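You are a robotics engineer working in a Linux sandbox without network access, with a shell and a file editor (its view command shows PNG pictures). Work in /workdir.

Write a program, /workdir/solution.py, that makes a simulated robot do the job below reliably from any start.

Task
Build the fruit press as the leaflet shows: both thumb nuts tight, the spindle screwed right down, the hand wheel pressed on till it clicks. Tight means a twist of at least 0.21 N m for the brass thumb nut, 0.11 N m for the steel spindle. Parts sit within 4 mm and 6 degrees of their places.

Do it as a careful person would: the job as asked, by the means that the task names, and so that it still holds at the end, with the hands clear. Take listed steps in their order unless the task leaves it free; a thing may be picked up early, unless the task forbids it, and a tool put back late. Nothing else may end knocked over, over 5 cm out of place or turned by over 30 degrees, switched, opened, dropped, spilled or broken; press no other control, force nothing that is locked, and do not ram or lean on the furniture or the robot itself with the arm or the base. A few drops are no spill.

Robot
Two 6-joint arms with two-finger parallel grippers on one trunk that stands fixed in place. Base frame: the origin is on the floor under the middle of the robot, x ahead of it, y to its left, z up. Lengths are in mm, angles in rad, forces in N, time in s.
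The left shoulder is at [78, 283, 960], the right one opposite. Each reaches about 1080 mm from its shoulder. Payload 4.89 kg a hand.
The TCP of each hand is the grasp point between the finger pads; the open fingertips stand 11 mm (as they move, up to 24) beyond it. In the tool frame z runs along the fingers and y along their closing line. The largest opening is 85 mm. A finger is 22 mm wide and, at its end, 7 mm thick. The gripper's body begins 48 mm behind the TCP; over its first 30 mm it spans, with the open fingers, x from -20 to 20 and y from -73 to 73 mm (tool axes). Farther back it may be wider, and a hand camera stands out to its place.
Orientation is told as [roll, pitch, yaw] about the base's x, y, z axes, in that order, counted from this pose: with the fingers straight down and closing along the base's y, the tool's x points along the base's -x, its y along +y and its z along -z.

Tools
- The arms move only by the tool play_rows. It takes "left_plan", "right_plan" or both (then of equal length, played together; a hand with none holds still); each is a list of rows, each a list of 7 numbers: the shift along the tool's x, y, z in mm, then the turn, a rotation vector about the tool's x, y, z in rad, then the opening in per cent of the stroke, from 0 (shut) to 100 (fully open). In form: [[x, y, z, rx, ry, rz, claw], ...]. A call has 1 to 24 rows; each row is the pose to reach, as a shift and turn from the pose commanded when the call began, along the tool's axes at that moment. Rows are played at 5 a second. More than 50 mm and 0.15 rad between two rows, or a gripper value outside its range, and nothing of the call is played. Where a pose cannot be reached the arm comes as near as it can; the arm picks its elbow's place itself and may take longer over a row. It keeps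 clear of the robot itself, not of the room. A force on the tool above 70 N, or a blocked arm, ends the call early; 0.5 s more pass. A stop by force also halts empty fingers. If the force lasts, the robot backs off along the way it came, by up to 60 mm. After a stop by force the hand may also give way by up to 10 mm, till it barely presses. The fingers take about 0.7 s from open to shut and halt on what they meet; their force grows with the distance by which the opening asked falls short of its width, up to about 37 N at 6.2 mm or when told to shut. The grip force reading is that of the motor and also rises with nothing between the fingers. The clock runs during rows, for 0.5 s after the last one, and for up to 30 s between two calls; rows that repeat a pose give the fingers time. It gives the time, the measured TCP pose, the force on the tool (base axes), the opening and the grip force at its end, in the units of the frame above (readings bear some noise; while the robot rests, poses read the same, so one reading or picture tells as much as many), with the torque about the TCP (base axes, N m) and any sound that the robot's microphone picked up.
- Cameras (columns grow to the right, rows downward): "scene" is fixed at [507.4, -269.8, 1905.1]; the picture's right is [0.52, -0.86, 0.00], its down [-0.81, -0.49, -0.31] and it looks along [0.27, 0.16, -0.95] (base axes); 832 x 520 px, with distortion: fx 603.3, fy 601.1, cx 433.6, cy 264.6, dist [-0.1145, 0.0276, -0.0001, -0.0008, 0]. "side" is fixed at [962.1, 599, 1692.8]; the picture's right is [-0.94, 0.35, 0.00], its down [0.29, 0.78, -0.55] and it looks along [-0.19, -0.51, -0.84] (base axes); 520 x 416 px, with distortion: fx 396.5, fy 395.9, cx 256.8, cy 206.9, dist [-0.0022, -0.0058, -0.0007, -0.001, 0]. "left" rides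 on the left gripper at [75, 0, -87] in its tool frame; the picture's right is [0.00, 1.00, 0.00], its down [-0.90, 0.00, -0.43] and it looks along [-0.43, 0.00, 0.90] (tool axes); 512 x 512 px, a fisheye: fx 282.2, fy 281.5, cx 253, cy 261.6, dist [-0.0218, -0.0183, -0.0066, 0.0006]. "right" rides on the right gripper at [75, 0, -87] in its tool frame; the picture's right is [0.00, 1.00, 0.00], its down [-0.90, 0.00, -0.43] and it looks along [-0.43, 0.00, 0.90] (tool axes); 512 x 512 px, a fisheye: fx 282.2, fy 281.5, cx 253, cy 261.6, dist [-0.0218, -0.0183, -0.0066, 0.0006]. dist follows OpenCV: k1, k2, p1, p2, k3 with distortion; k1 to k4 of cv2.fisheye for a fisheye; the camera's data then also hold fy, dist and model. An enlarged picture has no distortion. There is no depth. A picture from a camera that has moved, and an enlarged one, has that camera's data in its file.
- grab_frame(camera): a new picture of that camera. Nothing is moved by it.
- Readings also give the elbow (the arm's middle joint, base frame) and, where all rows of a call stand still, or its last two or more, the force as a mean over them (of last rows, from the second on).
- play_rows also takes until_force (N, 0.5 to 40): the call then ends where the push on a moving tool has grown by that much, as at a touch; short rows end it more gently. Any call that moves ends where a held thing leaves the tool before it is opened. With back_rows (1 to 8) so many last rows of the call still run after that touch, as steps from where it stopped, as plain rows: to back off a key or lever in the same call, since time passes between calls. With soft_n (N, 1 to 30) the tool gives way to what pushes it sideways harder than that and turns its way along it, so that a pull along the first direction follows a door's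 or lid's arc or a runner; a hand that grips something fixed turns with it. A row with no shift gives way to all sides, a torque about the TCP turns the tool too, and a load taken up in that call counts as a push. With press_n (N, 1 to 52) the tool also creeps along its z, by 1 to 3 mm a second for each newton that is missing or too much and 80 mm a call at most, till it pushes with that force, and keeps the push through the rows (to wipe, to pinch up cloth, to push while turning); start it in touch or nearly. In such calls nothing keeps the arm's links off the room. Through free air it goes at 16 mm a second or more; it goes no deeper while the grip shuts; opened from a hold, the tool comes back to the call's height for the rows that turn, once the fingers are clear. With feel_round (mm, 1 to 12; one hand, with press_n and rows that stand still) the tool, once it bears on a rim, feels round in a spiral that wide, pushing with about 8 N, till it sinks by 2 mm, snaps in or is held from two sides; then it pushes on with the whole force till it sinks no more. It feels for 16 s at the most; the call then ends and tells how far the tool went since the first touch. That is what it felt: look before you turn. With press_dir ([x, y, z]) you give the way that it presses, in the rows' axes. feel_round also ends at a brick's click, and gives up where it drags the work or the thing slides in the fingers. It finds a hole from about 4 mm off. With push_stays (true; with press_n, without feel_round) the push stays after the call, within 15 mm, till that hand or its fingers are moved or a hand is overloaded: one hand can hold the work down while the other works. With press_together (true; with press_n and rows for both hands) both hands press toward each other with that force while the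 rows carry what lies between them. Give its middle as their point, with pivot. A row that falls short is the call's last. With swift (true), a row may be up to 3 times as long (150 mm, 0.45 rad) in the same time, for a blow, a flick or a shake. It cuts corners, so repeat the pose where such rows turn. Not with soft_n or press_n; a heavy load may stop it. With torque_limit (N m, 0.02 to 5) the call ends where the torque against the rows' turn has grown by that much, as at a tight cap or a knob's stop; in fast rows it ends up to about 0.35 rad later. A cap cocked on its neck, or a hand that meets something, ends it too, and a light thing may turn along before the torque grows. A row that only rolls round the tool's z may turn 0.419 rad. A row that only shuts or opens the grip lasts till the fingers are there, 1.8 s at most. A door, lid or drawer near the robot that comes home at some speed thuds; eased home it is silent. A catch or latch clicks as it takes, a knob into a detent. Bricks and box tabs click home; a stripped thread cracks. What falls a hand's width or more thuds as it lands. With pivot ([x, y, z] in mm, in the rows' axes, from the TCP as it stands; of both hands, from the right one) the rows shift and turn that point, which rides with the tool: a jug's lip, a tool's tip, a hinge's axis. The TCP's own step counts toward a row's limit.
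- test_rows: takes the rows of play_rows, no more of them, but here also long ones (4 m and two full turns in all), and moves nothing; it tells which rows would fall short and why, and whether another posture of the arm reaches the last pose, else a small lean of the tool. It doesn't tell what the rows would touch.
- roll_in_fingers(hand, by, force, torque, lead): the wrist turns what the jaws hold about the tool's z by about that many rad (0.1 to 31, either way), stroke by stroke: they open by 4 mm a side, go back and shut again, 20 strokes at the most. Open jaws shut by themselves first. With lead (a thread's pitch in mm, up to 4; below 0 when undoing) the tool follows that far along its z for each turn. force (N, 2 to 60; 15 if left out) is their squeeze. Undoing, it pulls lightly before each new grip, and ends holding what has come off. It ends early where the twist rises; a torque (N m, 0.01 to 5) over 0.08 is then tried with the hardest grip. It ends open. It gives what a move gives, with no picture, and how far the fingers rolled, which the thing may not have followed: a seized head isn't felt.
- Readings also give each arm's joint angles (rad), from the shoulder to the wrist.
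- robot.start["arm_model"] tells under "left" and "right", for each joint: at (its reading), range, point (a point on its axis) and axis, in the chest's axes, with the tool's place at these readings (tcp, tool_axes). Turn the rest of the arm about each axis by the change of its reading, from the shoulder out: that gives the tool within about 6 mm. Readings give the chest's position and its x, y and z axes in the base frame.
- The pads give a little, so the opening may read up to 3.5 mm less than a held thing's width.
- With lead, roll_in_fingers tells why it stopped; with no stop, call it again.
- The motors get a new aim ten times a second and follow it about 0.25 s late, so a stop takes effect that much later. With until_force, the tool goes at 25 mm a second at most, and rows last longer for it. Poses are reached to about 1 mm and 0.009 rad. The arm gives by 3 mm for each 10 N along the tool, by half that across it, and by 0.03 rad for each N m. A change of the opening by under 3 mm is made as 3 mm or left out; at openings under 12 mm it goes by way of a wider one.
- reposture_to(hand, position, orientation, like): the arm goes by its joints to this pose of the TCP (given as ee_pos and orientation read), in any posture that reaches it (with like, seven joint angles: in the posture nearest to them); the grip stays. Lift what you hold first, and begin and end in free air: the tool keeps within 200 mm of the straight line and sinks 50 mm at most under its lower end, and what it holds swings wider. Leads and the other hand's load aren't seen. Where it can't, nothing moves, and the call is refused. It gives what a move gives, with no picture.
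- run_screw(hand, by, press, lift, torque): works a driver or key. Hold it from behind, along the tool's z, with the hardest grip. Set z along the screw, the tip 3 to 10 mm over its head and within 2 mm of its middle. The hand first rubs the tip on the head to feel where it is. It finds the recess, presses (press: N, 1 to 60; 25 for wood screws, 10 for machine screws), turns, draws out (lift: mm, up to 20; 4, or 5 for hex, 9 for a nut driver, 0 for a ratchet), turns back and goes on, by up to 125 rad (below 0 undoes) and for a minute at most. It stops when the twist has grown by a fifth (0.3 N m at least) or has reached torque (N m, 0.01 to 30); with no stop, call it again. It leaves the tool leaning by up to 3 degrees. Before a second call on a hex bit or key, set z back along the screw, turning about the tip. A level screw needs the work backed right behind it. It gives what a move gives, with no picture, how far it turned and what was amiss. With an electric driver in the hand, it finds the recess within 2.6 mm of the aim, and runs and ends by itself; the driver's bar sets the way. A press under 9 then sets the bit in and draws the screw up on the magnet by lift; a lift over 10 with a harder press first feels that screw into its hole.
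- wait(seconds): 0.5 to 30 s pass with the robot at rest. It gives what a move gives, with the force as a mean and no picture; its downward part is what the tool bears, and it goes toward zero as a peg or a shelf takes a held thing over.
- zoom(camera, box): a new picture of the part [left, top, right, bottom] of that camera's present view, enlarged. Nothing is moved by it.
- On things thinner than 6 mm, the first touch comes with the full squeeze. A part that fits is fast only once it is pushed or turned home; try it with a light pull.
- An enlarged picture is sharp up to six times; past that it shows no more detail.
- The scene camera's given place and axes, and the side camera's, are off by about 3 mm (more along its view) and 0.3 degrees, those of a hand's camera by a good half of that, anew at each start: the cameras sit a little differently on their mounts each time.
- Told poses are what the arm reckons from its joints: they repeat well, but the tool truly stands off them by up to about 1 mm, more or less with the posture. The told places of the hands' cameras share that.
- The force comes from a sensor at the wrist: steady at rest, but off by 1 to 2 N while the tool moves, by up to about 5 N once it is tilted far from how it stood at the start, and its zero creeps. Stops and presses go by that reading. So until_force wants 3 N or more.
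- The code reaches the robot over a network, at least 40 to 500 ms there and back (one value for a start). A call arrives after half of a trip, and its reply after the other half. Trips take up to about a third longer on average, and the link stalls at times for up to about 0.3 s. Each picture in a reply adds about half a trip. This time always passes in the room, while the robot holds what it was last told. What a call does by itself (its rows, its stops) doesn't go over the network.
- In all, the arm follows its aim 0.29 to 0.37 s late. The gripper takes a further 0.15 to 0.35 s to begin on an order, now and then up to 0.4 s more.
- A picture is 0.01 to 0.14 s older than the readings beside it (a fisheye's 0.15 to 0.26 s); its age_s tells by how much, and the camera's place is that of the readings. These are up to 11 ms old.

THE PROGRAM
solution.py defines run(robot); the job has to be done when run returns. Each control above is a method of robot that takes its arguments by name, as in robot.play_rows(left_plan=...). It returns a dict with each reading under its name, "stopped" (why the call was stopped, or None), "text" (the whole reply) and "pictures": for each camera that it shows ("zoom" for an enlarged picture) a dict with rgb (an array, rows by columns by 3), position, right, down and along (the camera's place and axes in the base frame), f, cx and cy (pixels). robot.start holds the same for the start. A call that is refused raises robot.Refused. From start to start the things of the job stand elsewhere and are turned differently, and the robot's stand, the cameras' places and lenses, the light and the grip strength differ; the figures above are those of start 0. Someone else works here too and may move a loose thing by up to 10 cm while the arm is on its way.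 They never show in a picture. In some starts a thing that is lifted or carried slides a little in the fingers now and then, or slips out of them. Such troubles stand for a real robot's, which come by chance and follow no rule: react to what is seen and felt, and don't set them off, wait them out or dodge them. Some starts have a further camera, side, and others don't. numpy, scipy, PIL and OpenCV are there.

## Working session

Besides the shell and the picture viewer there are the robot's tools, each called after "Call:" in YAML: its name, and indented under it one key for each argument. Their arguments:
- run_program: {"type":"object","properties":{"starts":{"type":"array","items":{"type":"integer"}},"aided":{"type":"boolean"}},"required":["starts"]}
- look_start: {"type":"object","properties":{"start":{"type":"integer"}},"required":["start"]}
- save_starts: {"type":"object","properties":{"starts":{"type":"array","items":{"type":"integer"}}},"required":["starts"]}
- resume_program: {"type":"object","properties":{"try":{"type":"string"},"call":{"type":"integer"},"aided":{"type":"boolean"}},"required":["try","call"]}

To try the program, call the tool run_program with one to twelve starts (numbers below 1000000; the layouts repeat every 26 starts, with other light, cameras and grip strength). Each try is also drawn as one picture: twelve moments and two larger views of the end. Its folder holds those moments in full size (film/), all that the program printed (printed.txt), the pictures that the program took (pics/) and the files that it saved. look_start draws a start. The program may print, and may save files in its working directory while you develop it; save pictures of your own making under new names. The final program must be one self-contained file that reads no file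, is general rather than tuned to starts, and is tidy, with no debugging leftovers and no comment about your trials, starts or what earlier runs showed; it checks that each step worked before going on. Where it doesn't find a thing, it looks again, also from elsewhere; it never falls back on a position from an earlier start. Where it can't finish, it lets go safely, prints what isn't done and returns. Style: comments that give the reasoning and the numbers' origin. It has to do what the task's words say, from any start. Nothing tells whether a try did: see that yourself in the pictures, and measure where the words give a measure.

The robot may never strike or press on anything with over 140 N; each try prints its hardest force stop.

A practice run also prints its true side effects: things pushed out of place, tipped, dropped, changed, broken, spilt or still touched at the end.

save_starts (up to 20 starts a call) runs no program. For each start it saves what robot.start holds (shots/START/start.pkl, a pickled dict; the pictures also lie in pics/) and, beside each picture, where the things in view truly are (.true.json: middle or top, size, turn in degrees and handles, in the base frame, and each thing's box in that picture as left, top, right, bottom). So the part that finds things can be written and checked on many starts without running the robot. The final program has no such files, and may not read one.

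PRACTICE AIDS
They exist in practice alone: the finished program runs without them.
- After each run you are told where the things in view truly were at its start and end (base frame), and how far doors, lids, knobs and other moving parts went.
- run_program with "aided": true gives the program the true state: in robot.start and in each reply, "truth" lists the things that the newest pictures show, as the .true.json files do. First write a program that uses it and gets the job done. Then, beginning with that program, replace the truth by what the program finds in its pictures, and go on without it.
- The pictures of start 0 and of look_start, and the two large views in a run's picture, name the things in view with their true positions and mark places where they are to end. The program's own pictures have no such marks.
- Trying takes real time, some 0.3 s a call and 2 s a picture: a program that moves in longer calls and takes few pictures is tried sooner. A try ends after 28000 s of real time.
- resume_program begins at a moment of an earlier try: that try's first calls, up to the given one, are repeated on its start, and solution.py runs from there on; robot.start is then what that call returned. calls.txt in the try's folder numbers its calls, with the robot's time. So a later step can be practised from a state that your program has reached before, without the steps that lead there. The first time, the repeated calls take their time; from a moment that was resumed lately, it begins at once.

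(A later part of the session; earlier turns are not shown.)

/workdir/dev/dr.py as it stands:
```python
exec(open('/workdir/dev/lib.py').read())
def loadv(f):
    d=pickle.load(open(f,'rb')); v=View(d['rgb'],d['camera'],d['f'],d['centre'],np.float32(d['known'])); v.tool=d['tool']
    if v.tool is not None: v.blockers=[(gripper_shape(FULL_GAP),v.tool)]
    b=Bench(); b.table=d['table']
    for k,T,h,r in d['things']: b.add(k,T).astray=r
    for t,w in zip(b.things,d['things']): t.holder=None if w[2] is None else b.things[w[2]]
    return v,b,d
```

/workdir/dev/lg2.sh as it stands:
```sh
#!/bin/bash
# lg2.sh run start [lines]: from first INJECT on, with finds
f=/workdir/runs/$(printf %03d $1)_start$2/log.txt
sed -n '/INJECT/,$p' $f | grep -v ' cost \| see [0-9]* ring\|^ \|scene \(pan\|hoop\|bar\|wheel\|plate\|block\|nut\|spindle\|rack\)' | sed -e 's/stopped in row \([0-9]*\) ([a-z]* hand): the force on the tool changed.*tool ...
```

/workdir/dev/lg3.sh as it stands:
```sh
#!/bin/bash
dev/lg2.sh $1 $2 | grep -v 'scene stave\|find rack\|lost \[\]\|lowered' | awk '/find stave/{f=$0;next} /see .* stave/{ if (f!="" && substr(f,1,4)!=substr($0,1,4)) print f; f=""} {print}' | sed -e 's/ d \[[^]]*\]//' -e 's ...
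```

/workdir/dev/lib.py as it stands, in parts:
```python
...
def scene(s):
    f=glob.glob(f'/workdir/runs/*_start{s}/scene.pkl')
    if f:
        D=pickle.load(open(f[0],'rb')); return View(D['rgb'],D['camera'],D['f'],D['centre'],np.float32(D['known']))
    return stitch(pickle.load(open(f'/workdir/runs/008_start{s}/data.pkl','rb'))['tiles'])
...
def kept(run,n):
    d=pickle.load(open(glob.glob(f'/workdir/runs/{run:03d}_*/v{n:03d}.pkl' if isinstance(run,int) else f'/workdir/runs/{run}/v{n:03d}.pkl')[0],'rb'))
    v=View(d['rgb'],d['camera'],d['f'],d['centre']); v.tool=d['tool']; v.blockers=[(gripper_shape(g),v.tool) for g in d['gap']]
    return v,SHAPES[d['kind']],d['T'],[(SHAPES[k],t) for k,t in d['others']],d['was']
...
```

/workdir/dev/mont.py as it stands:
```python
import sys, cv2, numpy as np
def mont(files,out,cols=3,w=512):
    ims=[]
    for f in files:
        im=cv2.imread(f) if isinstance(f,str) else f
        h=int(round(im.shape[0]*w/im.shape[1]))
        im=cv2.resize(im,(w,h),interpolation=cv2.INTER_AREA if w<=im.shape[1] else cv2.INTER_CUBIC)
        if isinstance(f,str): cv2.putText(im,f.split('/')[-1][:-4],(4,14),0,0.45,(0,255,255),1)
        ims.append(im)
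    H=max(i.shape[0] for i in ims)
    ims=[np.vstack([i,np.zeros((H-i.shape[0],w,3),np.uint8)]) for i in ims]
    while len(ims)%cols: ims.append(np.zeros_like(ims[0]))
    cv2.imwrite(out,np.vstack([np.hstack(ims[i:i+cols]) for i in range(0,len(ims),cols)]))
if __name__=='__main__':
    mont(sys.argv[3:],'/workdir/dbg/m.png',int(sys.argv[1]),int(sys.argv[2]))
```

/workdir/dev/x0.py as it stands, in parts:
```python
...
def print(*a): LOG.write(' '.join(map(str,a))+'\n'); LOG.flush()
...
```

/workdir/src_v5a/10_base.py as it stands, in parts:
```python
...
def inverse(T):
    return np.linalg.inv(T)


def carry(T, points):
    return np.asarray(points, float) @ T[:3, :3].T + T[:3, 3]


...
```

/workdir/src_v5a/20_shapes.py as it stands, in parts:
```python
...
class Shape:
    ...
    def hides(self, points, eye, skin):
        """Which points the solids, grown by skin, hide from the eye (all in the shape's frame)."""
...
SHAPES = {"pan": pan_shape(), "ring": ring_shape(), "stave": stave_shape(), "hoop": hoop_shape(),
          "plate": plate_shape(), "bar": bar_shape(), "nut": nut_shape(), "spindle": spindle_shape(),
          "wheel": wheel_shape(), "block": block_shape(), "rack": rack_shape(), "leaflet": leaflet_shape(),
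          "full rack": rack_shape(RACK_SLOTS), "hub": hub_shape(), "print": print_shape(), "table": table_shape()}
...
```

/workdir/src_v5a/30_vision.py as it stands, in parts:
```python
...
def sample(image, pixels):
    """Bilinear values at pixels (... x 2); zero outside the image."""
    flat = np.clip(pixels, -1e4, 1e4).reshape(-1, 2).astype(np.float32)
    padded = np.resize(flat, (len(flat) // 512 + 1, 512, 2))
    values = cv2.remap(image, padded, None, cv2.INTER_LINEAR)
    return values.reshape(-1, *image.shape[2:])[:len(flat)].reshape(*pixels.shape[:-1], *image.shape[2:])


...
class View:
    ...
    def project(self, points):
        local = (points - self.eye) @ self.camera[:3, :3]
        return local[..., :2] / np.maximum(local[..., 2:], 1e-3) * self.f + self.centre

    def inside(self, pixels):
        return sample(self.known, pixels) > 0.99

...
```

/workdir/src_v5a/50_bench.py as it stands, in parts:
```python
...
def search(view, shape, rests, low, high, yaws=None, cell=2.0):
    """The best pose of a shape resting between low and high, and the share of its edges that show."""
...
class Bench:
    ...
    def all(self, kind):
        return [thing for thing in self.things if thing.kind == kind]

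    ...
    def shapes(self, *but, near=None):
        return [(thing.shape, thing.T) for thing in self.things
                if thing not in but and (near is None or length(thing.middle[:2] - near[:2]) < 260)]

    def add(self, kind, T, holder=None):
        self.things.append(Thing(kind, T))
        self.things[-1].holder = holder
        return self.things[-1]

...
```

View /workdir/dbg/m.png

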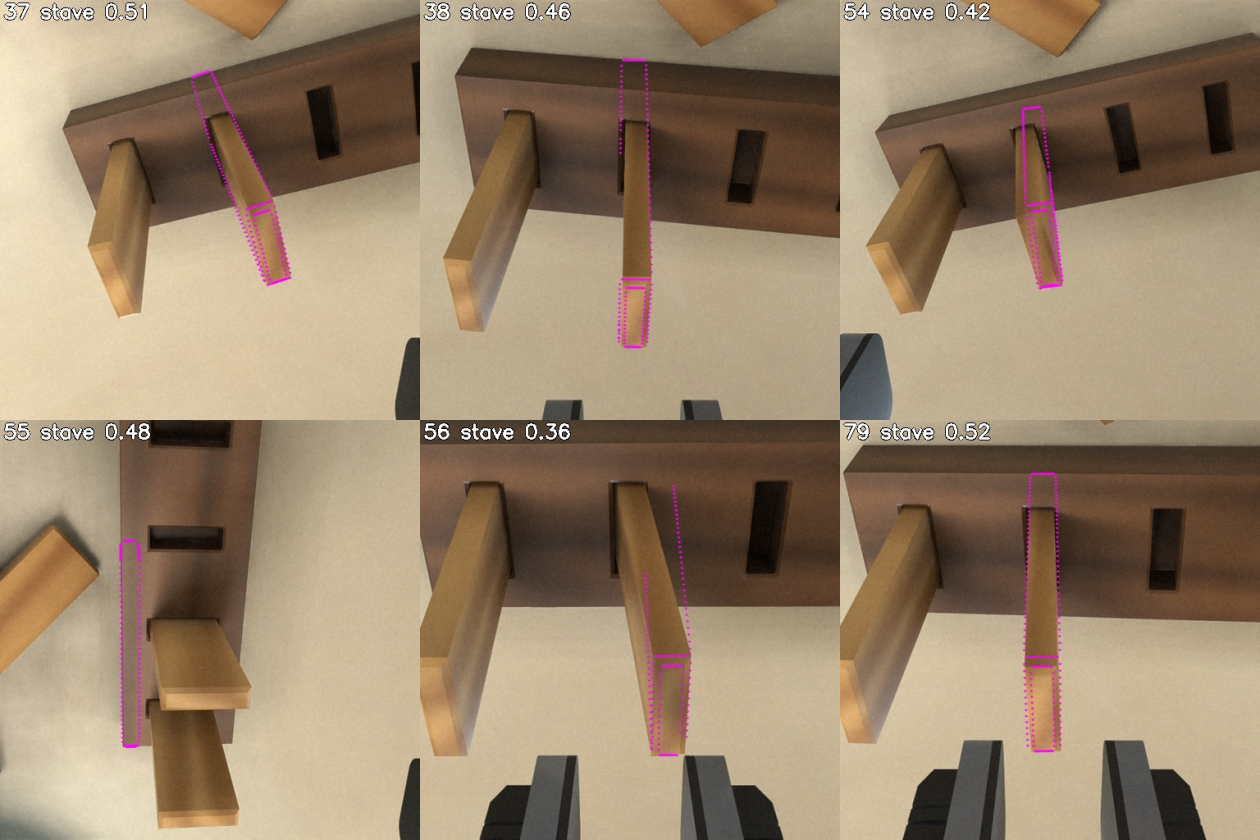

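```bash
cd /workdir && python3 - <<'E'
import glob,re
good=[];bad=[]
for f in sorted(glob.glob('runs/027*/log.txt')):
    L=open(f).read().split('\n'); seen=set()
    for a,b in zip(L,L[1:]):
        if 'find stave' in a and ' see ' in b and 'stave' in b:
            q=float(b.split()[4]); m=re.search(r'ERR(\[.*?\])',b); e=max(map(abs,eval(m.group(1)))) if m else 0
            p=eval(re.search(r'\[.*?\]',b).group(0)); key=tuple(int(x/6) for x in p[:3])
            if key in seen: continue
            seen.add(key)
            (good if e<=4 else bad).append((q,e,f[-11:-8],int(b.split()[2])))
print('good',sorted(q for q,*_ in good))
print('bad',sorted(q for q,*_ in bad))
print([x for x in bad if x[0]>0.58]); print([x for x in good if x[0]<0.65])
E
python3 dev/t44.py close
```

```text
good [0.46, 0.53, 0.64, 0.66, 0.7, 0.7, 0.7, 0.72, 0.73, 0.79, 0.83, 0.83]
bad [-0.03, -0.02, 0.01, 0.02, 0.02, 0.06, 0.08, 0.08, 0.11, 0.11, 0.11, 0.11, 0.11, 0.12, 0.13, 0.13, 0.13, 0.13, 0.14, 0.14, 0.14, 0.14, 0.15, 0.15, 0.15, 0.15, 0.16, 0.17, 0.17, 0.17, 0.18, 0.18, 0.19, 0.2, 0.22, 0.25, 0.26, 0.28, 0.29, 0.31, 0.31, 0.33, 0.33, 0.34, 0.37, 0.37, 0.37, 0.38, 0.38, 0.38, 0.38, 0.38, 0.38, 0.39, 0.39, 0.4, 0.41, 0.41, 0.42, 0.42, 0.42, 0.42, 0.42, 0.42, 0.42, 0.43, 0.43, 0.43, 0.43, 0.44, 0.44, 0.44, 0.44, 0.45, 0.45, 0.45, 0.45, 0.46, 0.46, 0.46, 0.46, 0.46, 0.47, 0.47, 0.48, 0.48, 0.48, 0.48, 0.49, 0.49, 0.5, 0.5, 0.5, 0.5, 0.51, 0.51, 0.51, 0.51, 0.51, 0.51, 0.52, 0.52, 0.52, 0.52, 0.52, 0.53, 0.54, 0.54, 0.54, 0.55, 0.57, 0.57, 0.58, 0.58, 0.58, 0.6, 0.68]
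[(0.68, 65, '134', 205), (0.6, 58, '140', 165)]
[(0.53, 0, '140', 22), (0.46, 0, '141', 147), (0.64, 0, '141', 159)]
105 [886.  11. 755.] 90 q0.71 [0. 0. 0.] t90 None 6s
107 [928. 186. 807.] 23 q0.67 [-1.  0.  1.] t23 None 7s
108 [797.  33. 783.] 70 q0.77 [ 0. -0. -0.] t69 None 5s
108 [908. 189. 809.] 13 q0.40 [ 12.  14. -65.] t90 None 4s
110 [686.   5. 744.] 90 q0.51 [0. 1. 0.] t90 None 6s
115 [734.  57. 744.] 90 q0.50 [-0. -2.  0.] t90 None 6s
116 [854. 154. 755.] 90 q0.71 [0. 0. 0.] t90 None 5s
```

```bash
cd /workdir && diff src_v4/70_hands.py src/70_hands.py; diff src_v4/80_job.py src/80_job.py; diff src_v4/60_plan.py src/60_plan.py
```

```text
67c67
<             leaning = [T @ pose(-lean * 45 * Y, -lean * X) for lean in (-0.08, -0.04, 0.04, 0.08)]
---
>             leaning = [T @ pose(-lean * 45 * Y, -lean * X) for lean in (-0.13, -0.08, -0.04, 0.04, 0.08, 0.13)]
98c98
<     def hover(self, thing, distance):
---
>     def hover(self, thing, distance, roll=0.0):
105c105,106
<             tool = arm.within_reach(back(pose(thing.middle) @ tool_axes(facing, lean), distance + extra))
---
>             tool = pose(thing.middle) @ tool_axes(facing, lean) @ pose(turn=roll * Z)
>             tool = arm.within_reach(back(tool, distance + extra))
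112,117c113,119
<         """Finds a lying part afresh from above: from afar, or from along it, its direction is easily mistaken."""
<         if tilt_of(thing.T) > 1:
<             arm, middle = self.hover(thing, 120), thing.middle[:2]
<             view = arm.look([carry(thing.T, thing.shape.hull)], 35)
<             view = view.without(self.bench.shapes(thing) + view.blockers)
<             T, quality = search(view, thing.shape, RESTS[thing.kind], middle - 40, middle + 40, cell=1.0)
---
>         """Finds a fallen part afresh from above: from afar, the way that it lies is easily mistaken."""
>         if not thing.fallen:
>             return
>         middle = thing.middle[:2]
>         for roll in (0, 1.3, -1.3):     # this swings the camera round to other sides of it
>             view = self.hover(thing, 120, roll).look([carry(thing.T, thing.shape.hull)], 35)
>             T, quality, holder = self.bench.find_again(view, thing, [thing], middle - 40, middle + 40)
120,122c122,131
<             if thing.astray:
<                 raise Trouble(f"the {thing.kind} does not lie where it seemed to")
<             thing.T = T
---
>             if not thing.astray:
>                 break
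>         else:
>             raise Trouble(f"the {thing.kind} does not lie where it seemed to")
>         if thing.kind == "nut" and tilt_of(T) < 1:      # upside down it has the same outline, but its hub shows
>             turned = fit(view, thing.shape, T @ UPSIDE_DOWN, [3, 3, 0, 0, 0, 0])[0]
>             note("hub", fit(view, SHAPES["hub"], turned, [0.5, 0.5, 0, 0, 0, 0])[1])
>             if fit(view, SHAPES["hub"], turned, [0.5, 0.5, 0, 0, 0, 0])[1] > SURE:
>                 T = turned
>         thing.T, thing.holder = T, holder
151c160
<         turn = 0.15 if thing.shape.period or tilt_of(thing.T) > 1 else 0
---
>         turn = 0.15 if thing.shape.period or abs(thing.T[2, 2]) < 0.9 else 0
171c180
<         rise, thing.holder, thing.astray = lift_of(thing), None, False
---
>         rise, thing.holder, thing.astray, thing.dropped = lift_of(thing), None, False, False
230c239
<             thing.astray = True
---
>             thing.astray, thing.dropped = True, not arm.grips
58a59,68
> def shelf_rests(thing):
>     """The ways to put a part down on the table, best first, each with the turns worth trying."""
>     if thing.kind == "nut" and thing.T[2, 2] < -0.7:
>         # It is turned over by way of its edge, with its axis across the arm so that the hand gets at both faces.
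>         return [(RESTS["nut"][1], [np.pi / 2, -np.pi / 2]), (UPSIDE_DOWN, [0])]
>     # A part that cannot be stood up from where it lies is laid with its top toward the robot, from where it can.
>     standing = [(STANDING, [0, np.pi / 2] if thing.shape.period == np.pi else [0])] if thing.kind != "spindle" else []
>     return standing + [(rest, [np.pi]) for rest in RESTS[thing.kind][:2] if rest is not STANDING and (thing.fallen or not standing)]
> 
> 
261,263d270
<         rests = [upright(0, 0, 0, yaw) for yaw in ((0, np.pi / 2) if thing.shape.period == np.pi else (0,))]
<         if thing.kind == "spindle":     # it cannot stand on its tip; with its pin toward the robot it is easily stood up
<             rests = [upright(0, 0, 0, np.pi) @ RESTS["spindle"][0]]
265,275c272,284
<         places = []
<         for x, y, rest in itertools.product(np.arange(-330, 100, 20), np.arange(-580, 581, 20), rests):
<             trial = Thing(thing.kind, bench.table @ pose((x, y, 0)) @ rest)
<             outline = carry(trial.T, thing.shape.skin[::7])
<             if bench.on_table(outline, 15):
<                 room = clutter.query(outline[:, :2], distance_upper_bound=60)[0].min()
<                 if room > 15 and pan_room(outline, bench.one("pan").T, way).min() > 30:
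<                     spare = min(reach_spare(arm, trial.middle + 60 * Z) for arm in arms)
<                     places.append((min(room, 45) + min(spare, 40) - apart(trial.T, thing.T) / 20, trial.T))
<         for _, T in sorted(places, key=lambda place: -place[0])[:60:4]:
<             yield T, None
---
>         for rest, yaws in shelf_rests(thing):
>             places = []
>             for x, y, yaw in itertools.product(np.arange(-330, 100, 20), np.arange(-580, 581, 20), yaws):
>                 trial = Thing(thing.kind, bench.table @ upright(x, y, 0, yaw) @ rest)
>                 outline = carry(trial.T, thing.shape.skin[::7])
>                 if bench.on_table(outline, 15):
>                     room = clutter.query(outline[:, :2], distance_upper_bound=90)[0].min()
>                     if room > 15 and pan_room(outline, bench.one("pan").T, way).min() > 30:
>                         spare = min(reach_spare(arm, trial.middle + 60 * Z) for arm in arms)
>                         room = min(room, 45 if rest is STANDING else 80)        # a low hand needs more
>                         places.append((room + min(spare, 40) - apart(trial.T, thing.T) / 20, trial.T))
>             for _, T in sorted(places, key=lambda place: -place[0])[:60:4]:
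>                 yield T, None
315c324
<         for _ in range(4):
---
>         for _ in range(5):
328,331c337,339
<         # Lying staves go first, while there is room for a low hand; then far ones, for a leaning hand wants
<         # room on the near side. A part that a broken-off attempt has left in the joint leaves no choice.
<         things = sorted(self.bench.loose(joint.kind), key=lambda thing: (tilt_of(thing.T) < 1, -thing.T[0, 3]))
<         self.inspect(things[0])
---
>         # A part that a broken-off attempt has left in the joint leaves no choice. Fallen ones go first, while
>         # there is room for a low hand; then far ones, for a leaning hand wants room on the near side.
>         things = sorted(self.bench.loose(joint.kind), key=lambda thing: (not thing.fallen, -thing.T[0, 3]))
332a341,342
>         if not begun:
>             self.inspect(things[0])
12c12
<     + [((0, 0, STAVE_H - 13), np.pi / 2, 30, STAVE_H - 27), ((0, 0, STAVE_H - 5), 0, 8, STAVE_H - 11)],
---
>     + [((0, y, STAVE_H - 13), np.pi / 2, 30, STAVE_H - 27) for y in (0, 9)] + [((0, 0, STAVE_H - 5), 0, 8, STAVE_H - 11)],
42a43,50
>     if kind == "nut" and lying:
>         # It is turned over by two quarter turns, standing on its edge between them. Leaning by 60 degrees
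>         # and aimed over its middle, the pads cover its rim and stay 2 mm over the table at both ends of a turn.
>         found = [Grip((0, 0, 15.5), 0, 29, 13.5, -np.pi / 3, np.pi / 3, False) for _ in range(2)]
>         found.append(Grip((0, 0, 5), 0, 29, 3.0, 0.0, 0.0, False))      # to get it to where there is room for that
>         for grip in found[1:]:
>             grip.pose = inverse(UPSIDE_DOWN) @ grip.pose
>         return found
48c56,57
<             depth, slant = carry(RESTS[kind][0], point)[2] - 1.8, abs(np.pi / 2 - slant)
---
>             rest = next(rest for rest in RESTS[kind] if rest is not STANDING)
>             depth, slant = carry(rest, point[2] * Z)[2] - 1.8, abs(tilt_of(rest) - slant)
133c142
<             if left <= 0 or square and grip.lean:
---
>             if left <= 0 or square and grip.pose[2, 2] > -0.99:
155a165
>         """A correction may have led the arm past its margins; on its way out of there they are waived."""
157c167,170
<         return all(arm.spare(T) > 3 for T in poses) and all(room(T) >= need for T in poses[::-1])
---
>         reached = (arm.spare(T) > 3 for T in poses)
>         if arm.spare(start) <= 3 < arm.spare(goal):
>             reached = itertools.dropwhile(lambda fine: not fine, reached)
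>         return all(reached) and all(room(T) >= need for T in poses[::-1])
```

```bash
cd /workdir && for s in 140 130; do echo == $s; dev/lg3.sh 27 $s | cut -c1-130 | head -44; done
```

```text
== 140
#56 INJECT 4
#59 !! slipped out of the fingers
#72 see 22 0.53 [919,322,748,0,0.1,170] 
#72 PLAN left 0.00 30
#74 see 23 0.87 [919,322,748,-0.2,0,-9.6] 
#77 gripped 30.00 [-0.5,0.1,0.5]
#81 see 24 0.86 [772,-55,804,0.4,0,3.1] 
#88 see 26 0.87 [774,-56,779,-0.1,-0.1,2.9] 
#88 PLAN left 0.00 8
#91 see 27 0.81 [913,281,748,-0.1,0,-9.6] 
#94 gripped 8.00 [0,0.3,-0.2]
#95 INJECT 4
#98 !! slipped out of the fingers
#111 see 42 0.38 [779,137,772,-7,109,140] ERR[-23,-15,-11]
#113 see 43 0.54 [788,238,763,72,-0.1,-0.2] ERR[-11,-5,-17]
#113 PLAN left 0.00 8
#115 see 44 0.88 [906,239,748,-0.1,0,-9.6] 
#118 gripped 8.00 [-0.5,0.1,0.4]
#123 see 45 0.92 [807,-40,805,-0.3,0.2,48] 
#130 see 47 0.84 [810,-40,779,-1,-0.3,47] 
#133 see 48 0.26 [763,284,755,70,68,-70] ERR[-38,-3,-40]
#135 see 49 0.58 [788,241,763,72,0.2,0.3] ERR[-11,-2,-17]
#135 PLAN left 0.26 8
#137 see 50 0.95 [899,198,748,0,0,-9.7] 
#140 gripped 8.00 [0.1,-0.4,0.5]
#144 see 51 0.90 [821,-3.1,807,0.2,0,-87] 
#151 see 53 0.85 [821,-2.9,779,0.1,0,-87] 
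#154 see 54 0.44 [782,149,761,-14,92,145] ERR[-21,-6,-14]
#154 PLAN left 0.00 8
#156 see 55 0.84 [801,280,748,-0.1,0,-0.9] 
#159 gripped 8.00 [0.2,0.2,0.8]
#163 see 56 0.83 [805,31,807,0.1,0,-42] 
#170 see 58 0.87 [805,31,779,-0.1,0,-42] 
#172 see 59 0.42 [777,140,780,-6.1,113,137] ERR[-24,-10,-5]
#174 see 60 0.56 [788,242,763,72,-0.3,-0.4] ERR[-12,-1,-17]
#174 PLAN left 0.79 8
#176 see 61 0.80 [801,238,748,0,0,-1.1] 
#179 gripped 8.00 [0.2,-2.3,0.7]
#183 see 62 0.94 [769,44,807,-0.1,-0.2,3.2] 
#190 see 64 0.96 [768,43,779,0.1,-0.1,2.9] 
#192 see 65 0.45 [785,137,772,-4.1,119,130] ERR[-15,-13,-19]
#192 PLAN left 0.00 8
#194 see 66 0.82 [800,196,748,-0.1,0,-0.9] 
#197 gripped 8.00 [0.2,0.3,0.4]
== 130
#86 INJECT 6
#88 !! slipped out of the fingers
#101 see 32 0.25 [732,108,761,-22,-1.3,0.9] ERR[-3,-25,8] TILT10
#103 see 33 0.40 [759,93,761,-22,-5.6,4.3] ERR[20,-41,8] TILT10
#106 see 34 0.31 [712,98,763,55,56,77] ERR[-29,-53,1] TILT90
#106 !! does not lie where it seemed to
#116 see 50 0.23 [732,108,761,-22,-0.6,4.2] ERR[-3,-25,9] TILT10
#118 see 51 0.42 [733,91,759,-22,6.2,3.6] ERR[4,-42,6] TILT10
#121 see 52 0.34 [724,85,750,-64,63,81] ERR[-14,-20,-39] TILT10
#121 !! does not lie where it seemed to
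#131 see 68 0.24 [732,108,761,-23,-1.3,0.1] ERR[-3,-24,8] TILT10
#133 see 69 0.42 [759,93,761,-23,-5.6,4.2] ERR[20,-40,8] TILT10
#136 see 70 0.37 [749,147,759,15,-0.7,18] ERR[17,-18,8] TILT10
#136 !! does not lie where it seemed to
#146 see 86 0.24 [732,108,761,-24,-0.6,3.9] ERR[-3,-25,8] TILT10
#148 see 87 0.38 [759,93,761,-22,-5.5,4.5] ERR[20,-40,8] TILT10
#151 see 88 0.43 [756,149,760,17,-8.2,17] ERR[18,-18,8] TILT10
#151 PLAN left 0.26 8
#154 see 89 0.54 [845,146,748,0.1,0,-0.2] ERR[0,-4,-1] TILT5
#157 gripped 8.10 [0.1,-1.3,1.7]
#161 see 90 0.89 [840,-39,807,0.2,0.4,-84] 
#168 see 92 0.88 [840,-38,779,0.1,0.1,-85] 
#170 see 93 0.52 [726,112,782,-25,-7.5,2.3] ERR[-14,-19,28] TILT10
#170 PLAN left 0.26 8
#172 see 94 0.41 [845,117,748,-0.1,0,0.6] ERR[0,7,0] TILT8
#175 gripped 8.10 [-0.1,-1,3.4]
#179 see 95 0.85 [822,-4.8,807,0,0,-39] 
#186 see 97 0.89 [822,-3.8,779,0,0,-40] 
#188 see 98 0.33 [739,110,760,-10,-0.7,-2.1] ERR[4,-32,10] TILT9
#190 see 99 0.46 [725,206,763,71,3.7,5.1] ERR[-5,9,-19] TILT9
#190 PLAN left 0.79 8
#192 see 100 0.54 [740,152,748,0,0,4.4] ERR[5,0,-2] TILT9
#195 gripped 8.10 [-0.1,-1.3,3.6]
#199 see 101 0.76 [784,6.4,811,-0.1,0.9,4.6] ERR[5,1,2] TILT10
#206 see 103 0.74 [786,6.9,807,-0.1,-0.1,4.5] ERR[5,0,2] TILT11
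#243 see 105 0.66 [785,8.5,776,-0.1,-0.6,6] ERR[5,1,-6] TILT9
#245 see 106 0.52 [799,179,765,-60,-68,72] ERR[15,-17,-25]
#245 PLAN left 0.00 8
#247 see 107 0.79 [738,194,748,0.1,0,4.3] 
#250 gripped 8.10 [0,-0.5,1.7]
#251 INJECT 5
#253 !! slipped out of the fingers
#265 see 129 0.49 [727,163,744,4.8,-125,-125] ERR[-11,-25,-51]
#265 PLAN left -0.26 8
```

```bash
cd /workdir && python3 - <<'E'
import cv2,numpy as np
L=[('140',42),('140',43),('140',54),('130',32),('130',33),('130',34),('138',28),('136',36),('134',110),('132',None),('131',None),('133',None)]
import subprocess,re
ims=[]
for s,n in L:
    if n is None:
        t=open(f'runs/027_start{s}/log.txt').read().split('\n'); k=[i for i,l in enumerate(t) if 'find stave' in l and ' see ' in t[i+1]]
        n=int(t[k[len(k)//2]+1].split()[2])
    im=cv2.resize(cv2.imread(f'runs/027_start{s}/v{n:03d}.jpg'),(330,330),interpolation=cv2.INTER_AREA); cv2.putText(im,s,(4,322),0,0.7,(0,0,255),2); ims.append(im)
cv2.imwrite('dbg/m.png',np.vstack([np.hstack(ims[i:i+4]) for i in range(0,12,4)]))
E
```

```text
(no output)
```

View /workdir/dbg/m.png

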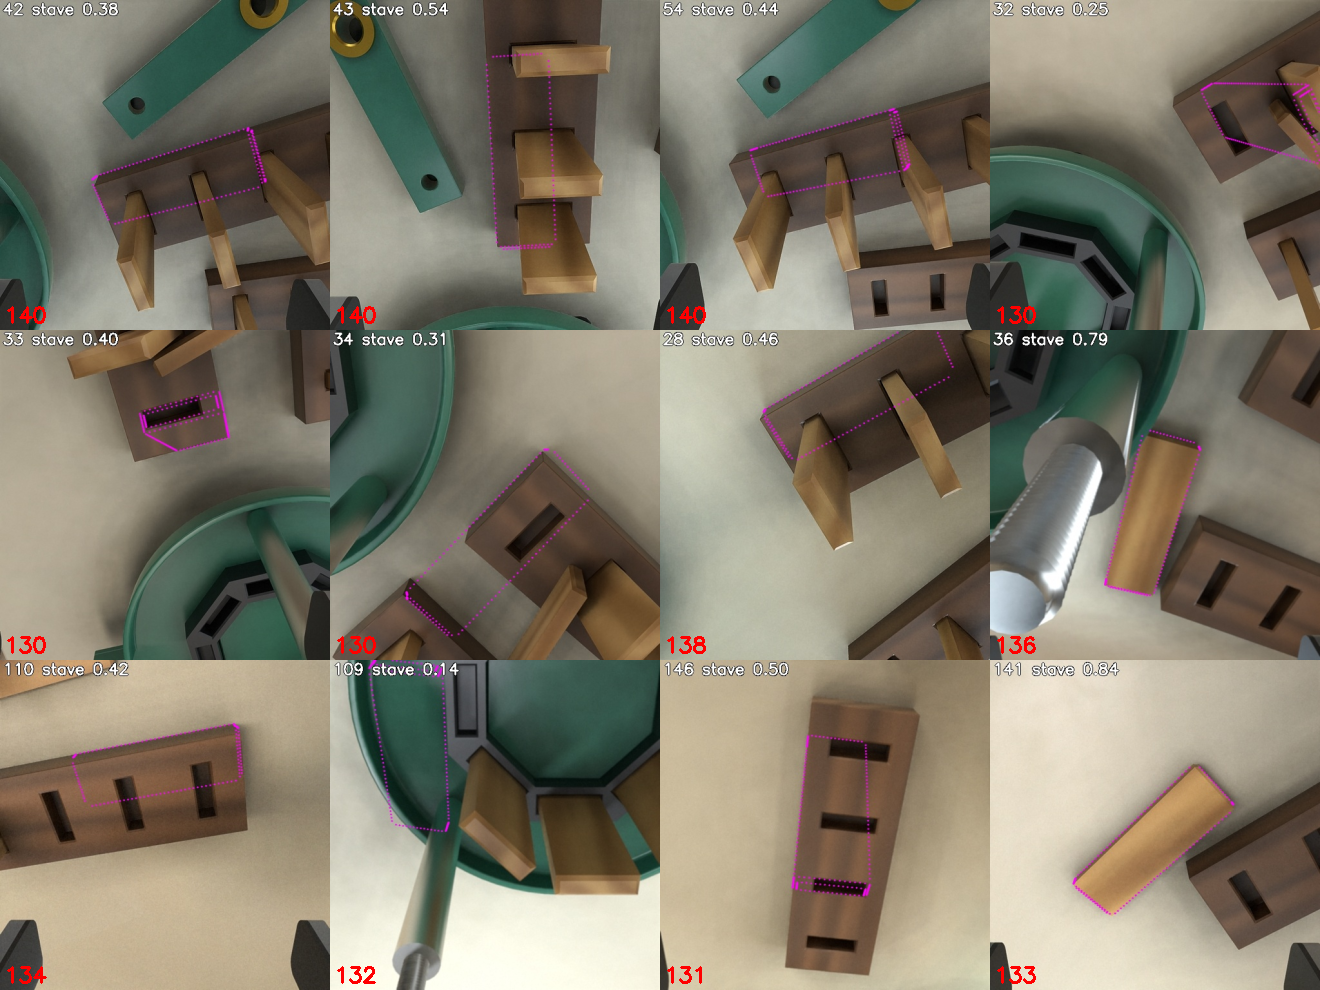

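```bash
cd /workdir && cat > dev/t47.py <<'E'
exec(open('/workdir/dev/dr.py').read())
def yellow(v):
    L=np.log(cv2.GaussianBlur(v.rgb.astype(np.float32),(0,0),1.0)+4)
    return L-np.median(L[v.known>0],0)
def surf(v,shape,T,others):
    P=carry(T,shape.skin)
    for o,at,sk in [(shape,T,-1.0)]+[(*o,0.8) for o in others]:
        P=P[~o.hides(carry(inverse(at),P),carry(inverse(at),v.eye),sk)]
    return v.project(P)
ims=[]
for f in sorted(glob.glob('/workdir/runs/026*/scene.pkl')):
    v,b,d=loadv(f); L=yellow(v); y=L[...,1]-L[...,2]
    o=[]
    for k in ('stave','rack','plate','wheel','block','pan','ring','bar','hoop'):
        U=[surf(v,t.shape,t.T,b.shapes(t)) for t in b.all(k) if not t.astray]
        if U: o.append('%s %.2f'%(k,np.median(sample(y,np.vstack(U)))))
    print(f[-13:-10],np.median(v.rgb[v.known>0],0),' '.join(o))
    ims.append(cv2.resize(np.uint8(np.clip(y*400+60,0,255)),(640,400),interpolation=cv2.INTER_AREA))
cv2.imwrite('/workdir/dbg/m.png',np.vstack([np.hstack(ims[i:i+2]) for i in (0,2,4)]))
E
python3 dev/t47.py
```

```text
104 [134. 124. 108.] stave 0.38 rack 0.12 block 0.23 pan 0.08
105 [111. 107.  94.] stave 0.29 rack 0.03 block 0.15 pan 0.02
106 [172. 167. 149.] stave 0.36 rack 0.12 block 0.14 pan 0.10
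107 [167. 151. 138.] stave 0.37 rack 0.08 block 0.22 pan 0.08
108 [138. 126. 111.] stave 0.33 rack 0.11 block 0.21 pan 0.08
109 [153. 142. 124.] stave 0.37 rack 0.17 block 0.26 pan 0.11
110 [140. 128. 115.] stave 0.39 rack 0.09 block 0.24 pan 0.03
111 [141. 132. 117.] stave 0.35 rack 0.05 block 0.21 pan -0.00
114 [123. 113. 107.] stave 0.31 rack 0.07 block 0.23 pan 0.08
115 [142. 123. 111.] stave 0.34 rack 0.10 block 0.21 pan 0.08
116 [118. 110. 103.] stave 0.33 rack 0.09 block 0.25 pan 0.09
117 [142. 127. 110.] stave 0.33 rack 0.12 block 0.27 pan 0.09
```

View /workdir/dbg/m.png

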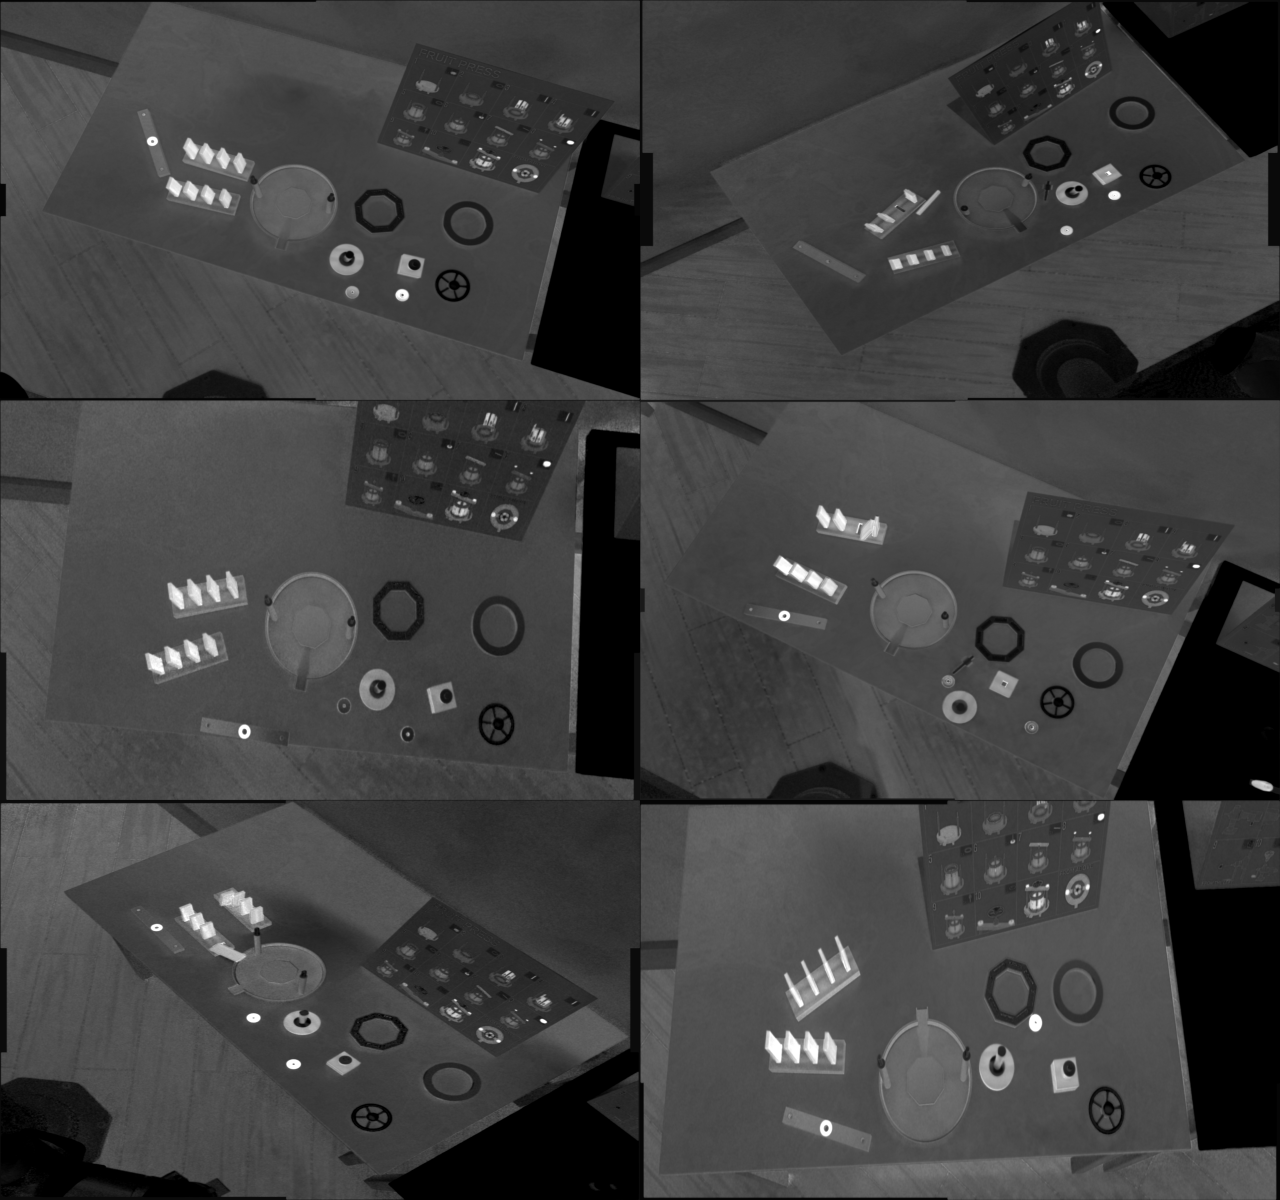

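```bash
cd /workdir && cat > dev/t48.py <<'E'
exec(open('/workdir/dev/lib.py').read())
import re
def oak(v):
    rgb=cv2.GaussianBlur(v.rgb.astype(np.float32),(0,0),1.0)
    t=rgb/np.percentile(rgb[v.known>0],75,0)
    return (t[...,1]-t[...,2])/np.sqrt(t[...,1]+0.05)
ims=[]
for s in range(130,142):
    t=open(f'/workdir/runs/027_start{s}/log.txt').read().split('\n'); k=[i for i,l in enumerate(t) if 'find stave' in l and ' see ' in t[i+1]]
    for i in (k[0],k[len(k)//2]):
        n=int(t[i+1].split()[2]); v=kept(f'027_start{s}',n)[0]
        ims.append(cv2.resize(np.uint8(np.clip(oak(v)*500+60,0,255)),(212,212),interpolation=cv2.INTER_AREA))
cv2.imwrite('/workdir/dbg/m.png',np.vstack([np.hstack(ims[i:i+6]) for i in range(0,24,6)]))
import glob
G=[];R=[]
for f in sorted(glob.glob('/workdir/runs/02[57]*/log.txt')):
    for l in open(f):
        if ' see ' in l and l.split()[3]=='stave' and float(l.split()[4])>0.75 and int(l.split()[2])%5==0:
            v,sh,T,others,was=kept(f.split('/')[3],int(l.split()[2])); y=oak(v)
            for shape,at,out in [(sh,T,G)]+[(s_,t_,R) for s_,t_ in others if s_ is SHAPES['rack']]:
                P=carry(at,shape.skin)
                for o,a,sk in [(shape,at,-0.5)]+[(*o,0.8) for o in others+v.blockers+[(sh,T)] if o[1] is not at]:
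                    P=P[~o.hides(carry(inverse(a),P),carry(inverse(a),v.eye),sk)]
                U=v.project(P); U=U[v.inside(U)]
                if len(U)>30: out.append(np.percentile(sample(y,U),[25,50,75]))
print(len(G),np.percentile(G,[1,5,50,95],0)); print(len(R),np.percentile(R,[5,50,95,99],0))
E
python3 dev/t48.py
```

```text
125 [[-0.    0.09  0.13]
 [ 0.04  0.1   0.16]
 [ 0.13  0.19  0.21]
 [ 0.17  0.22  0.26]]
36 [[-0.03 -0.01  0.01]
 [ 0.03  0.06  0.08]
 [ 0.07  0.09  0.11]
 [ 0.08  0.1   0.12]]
```

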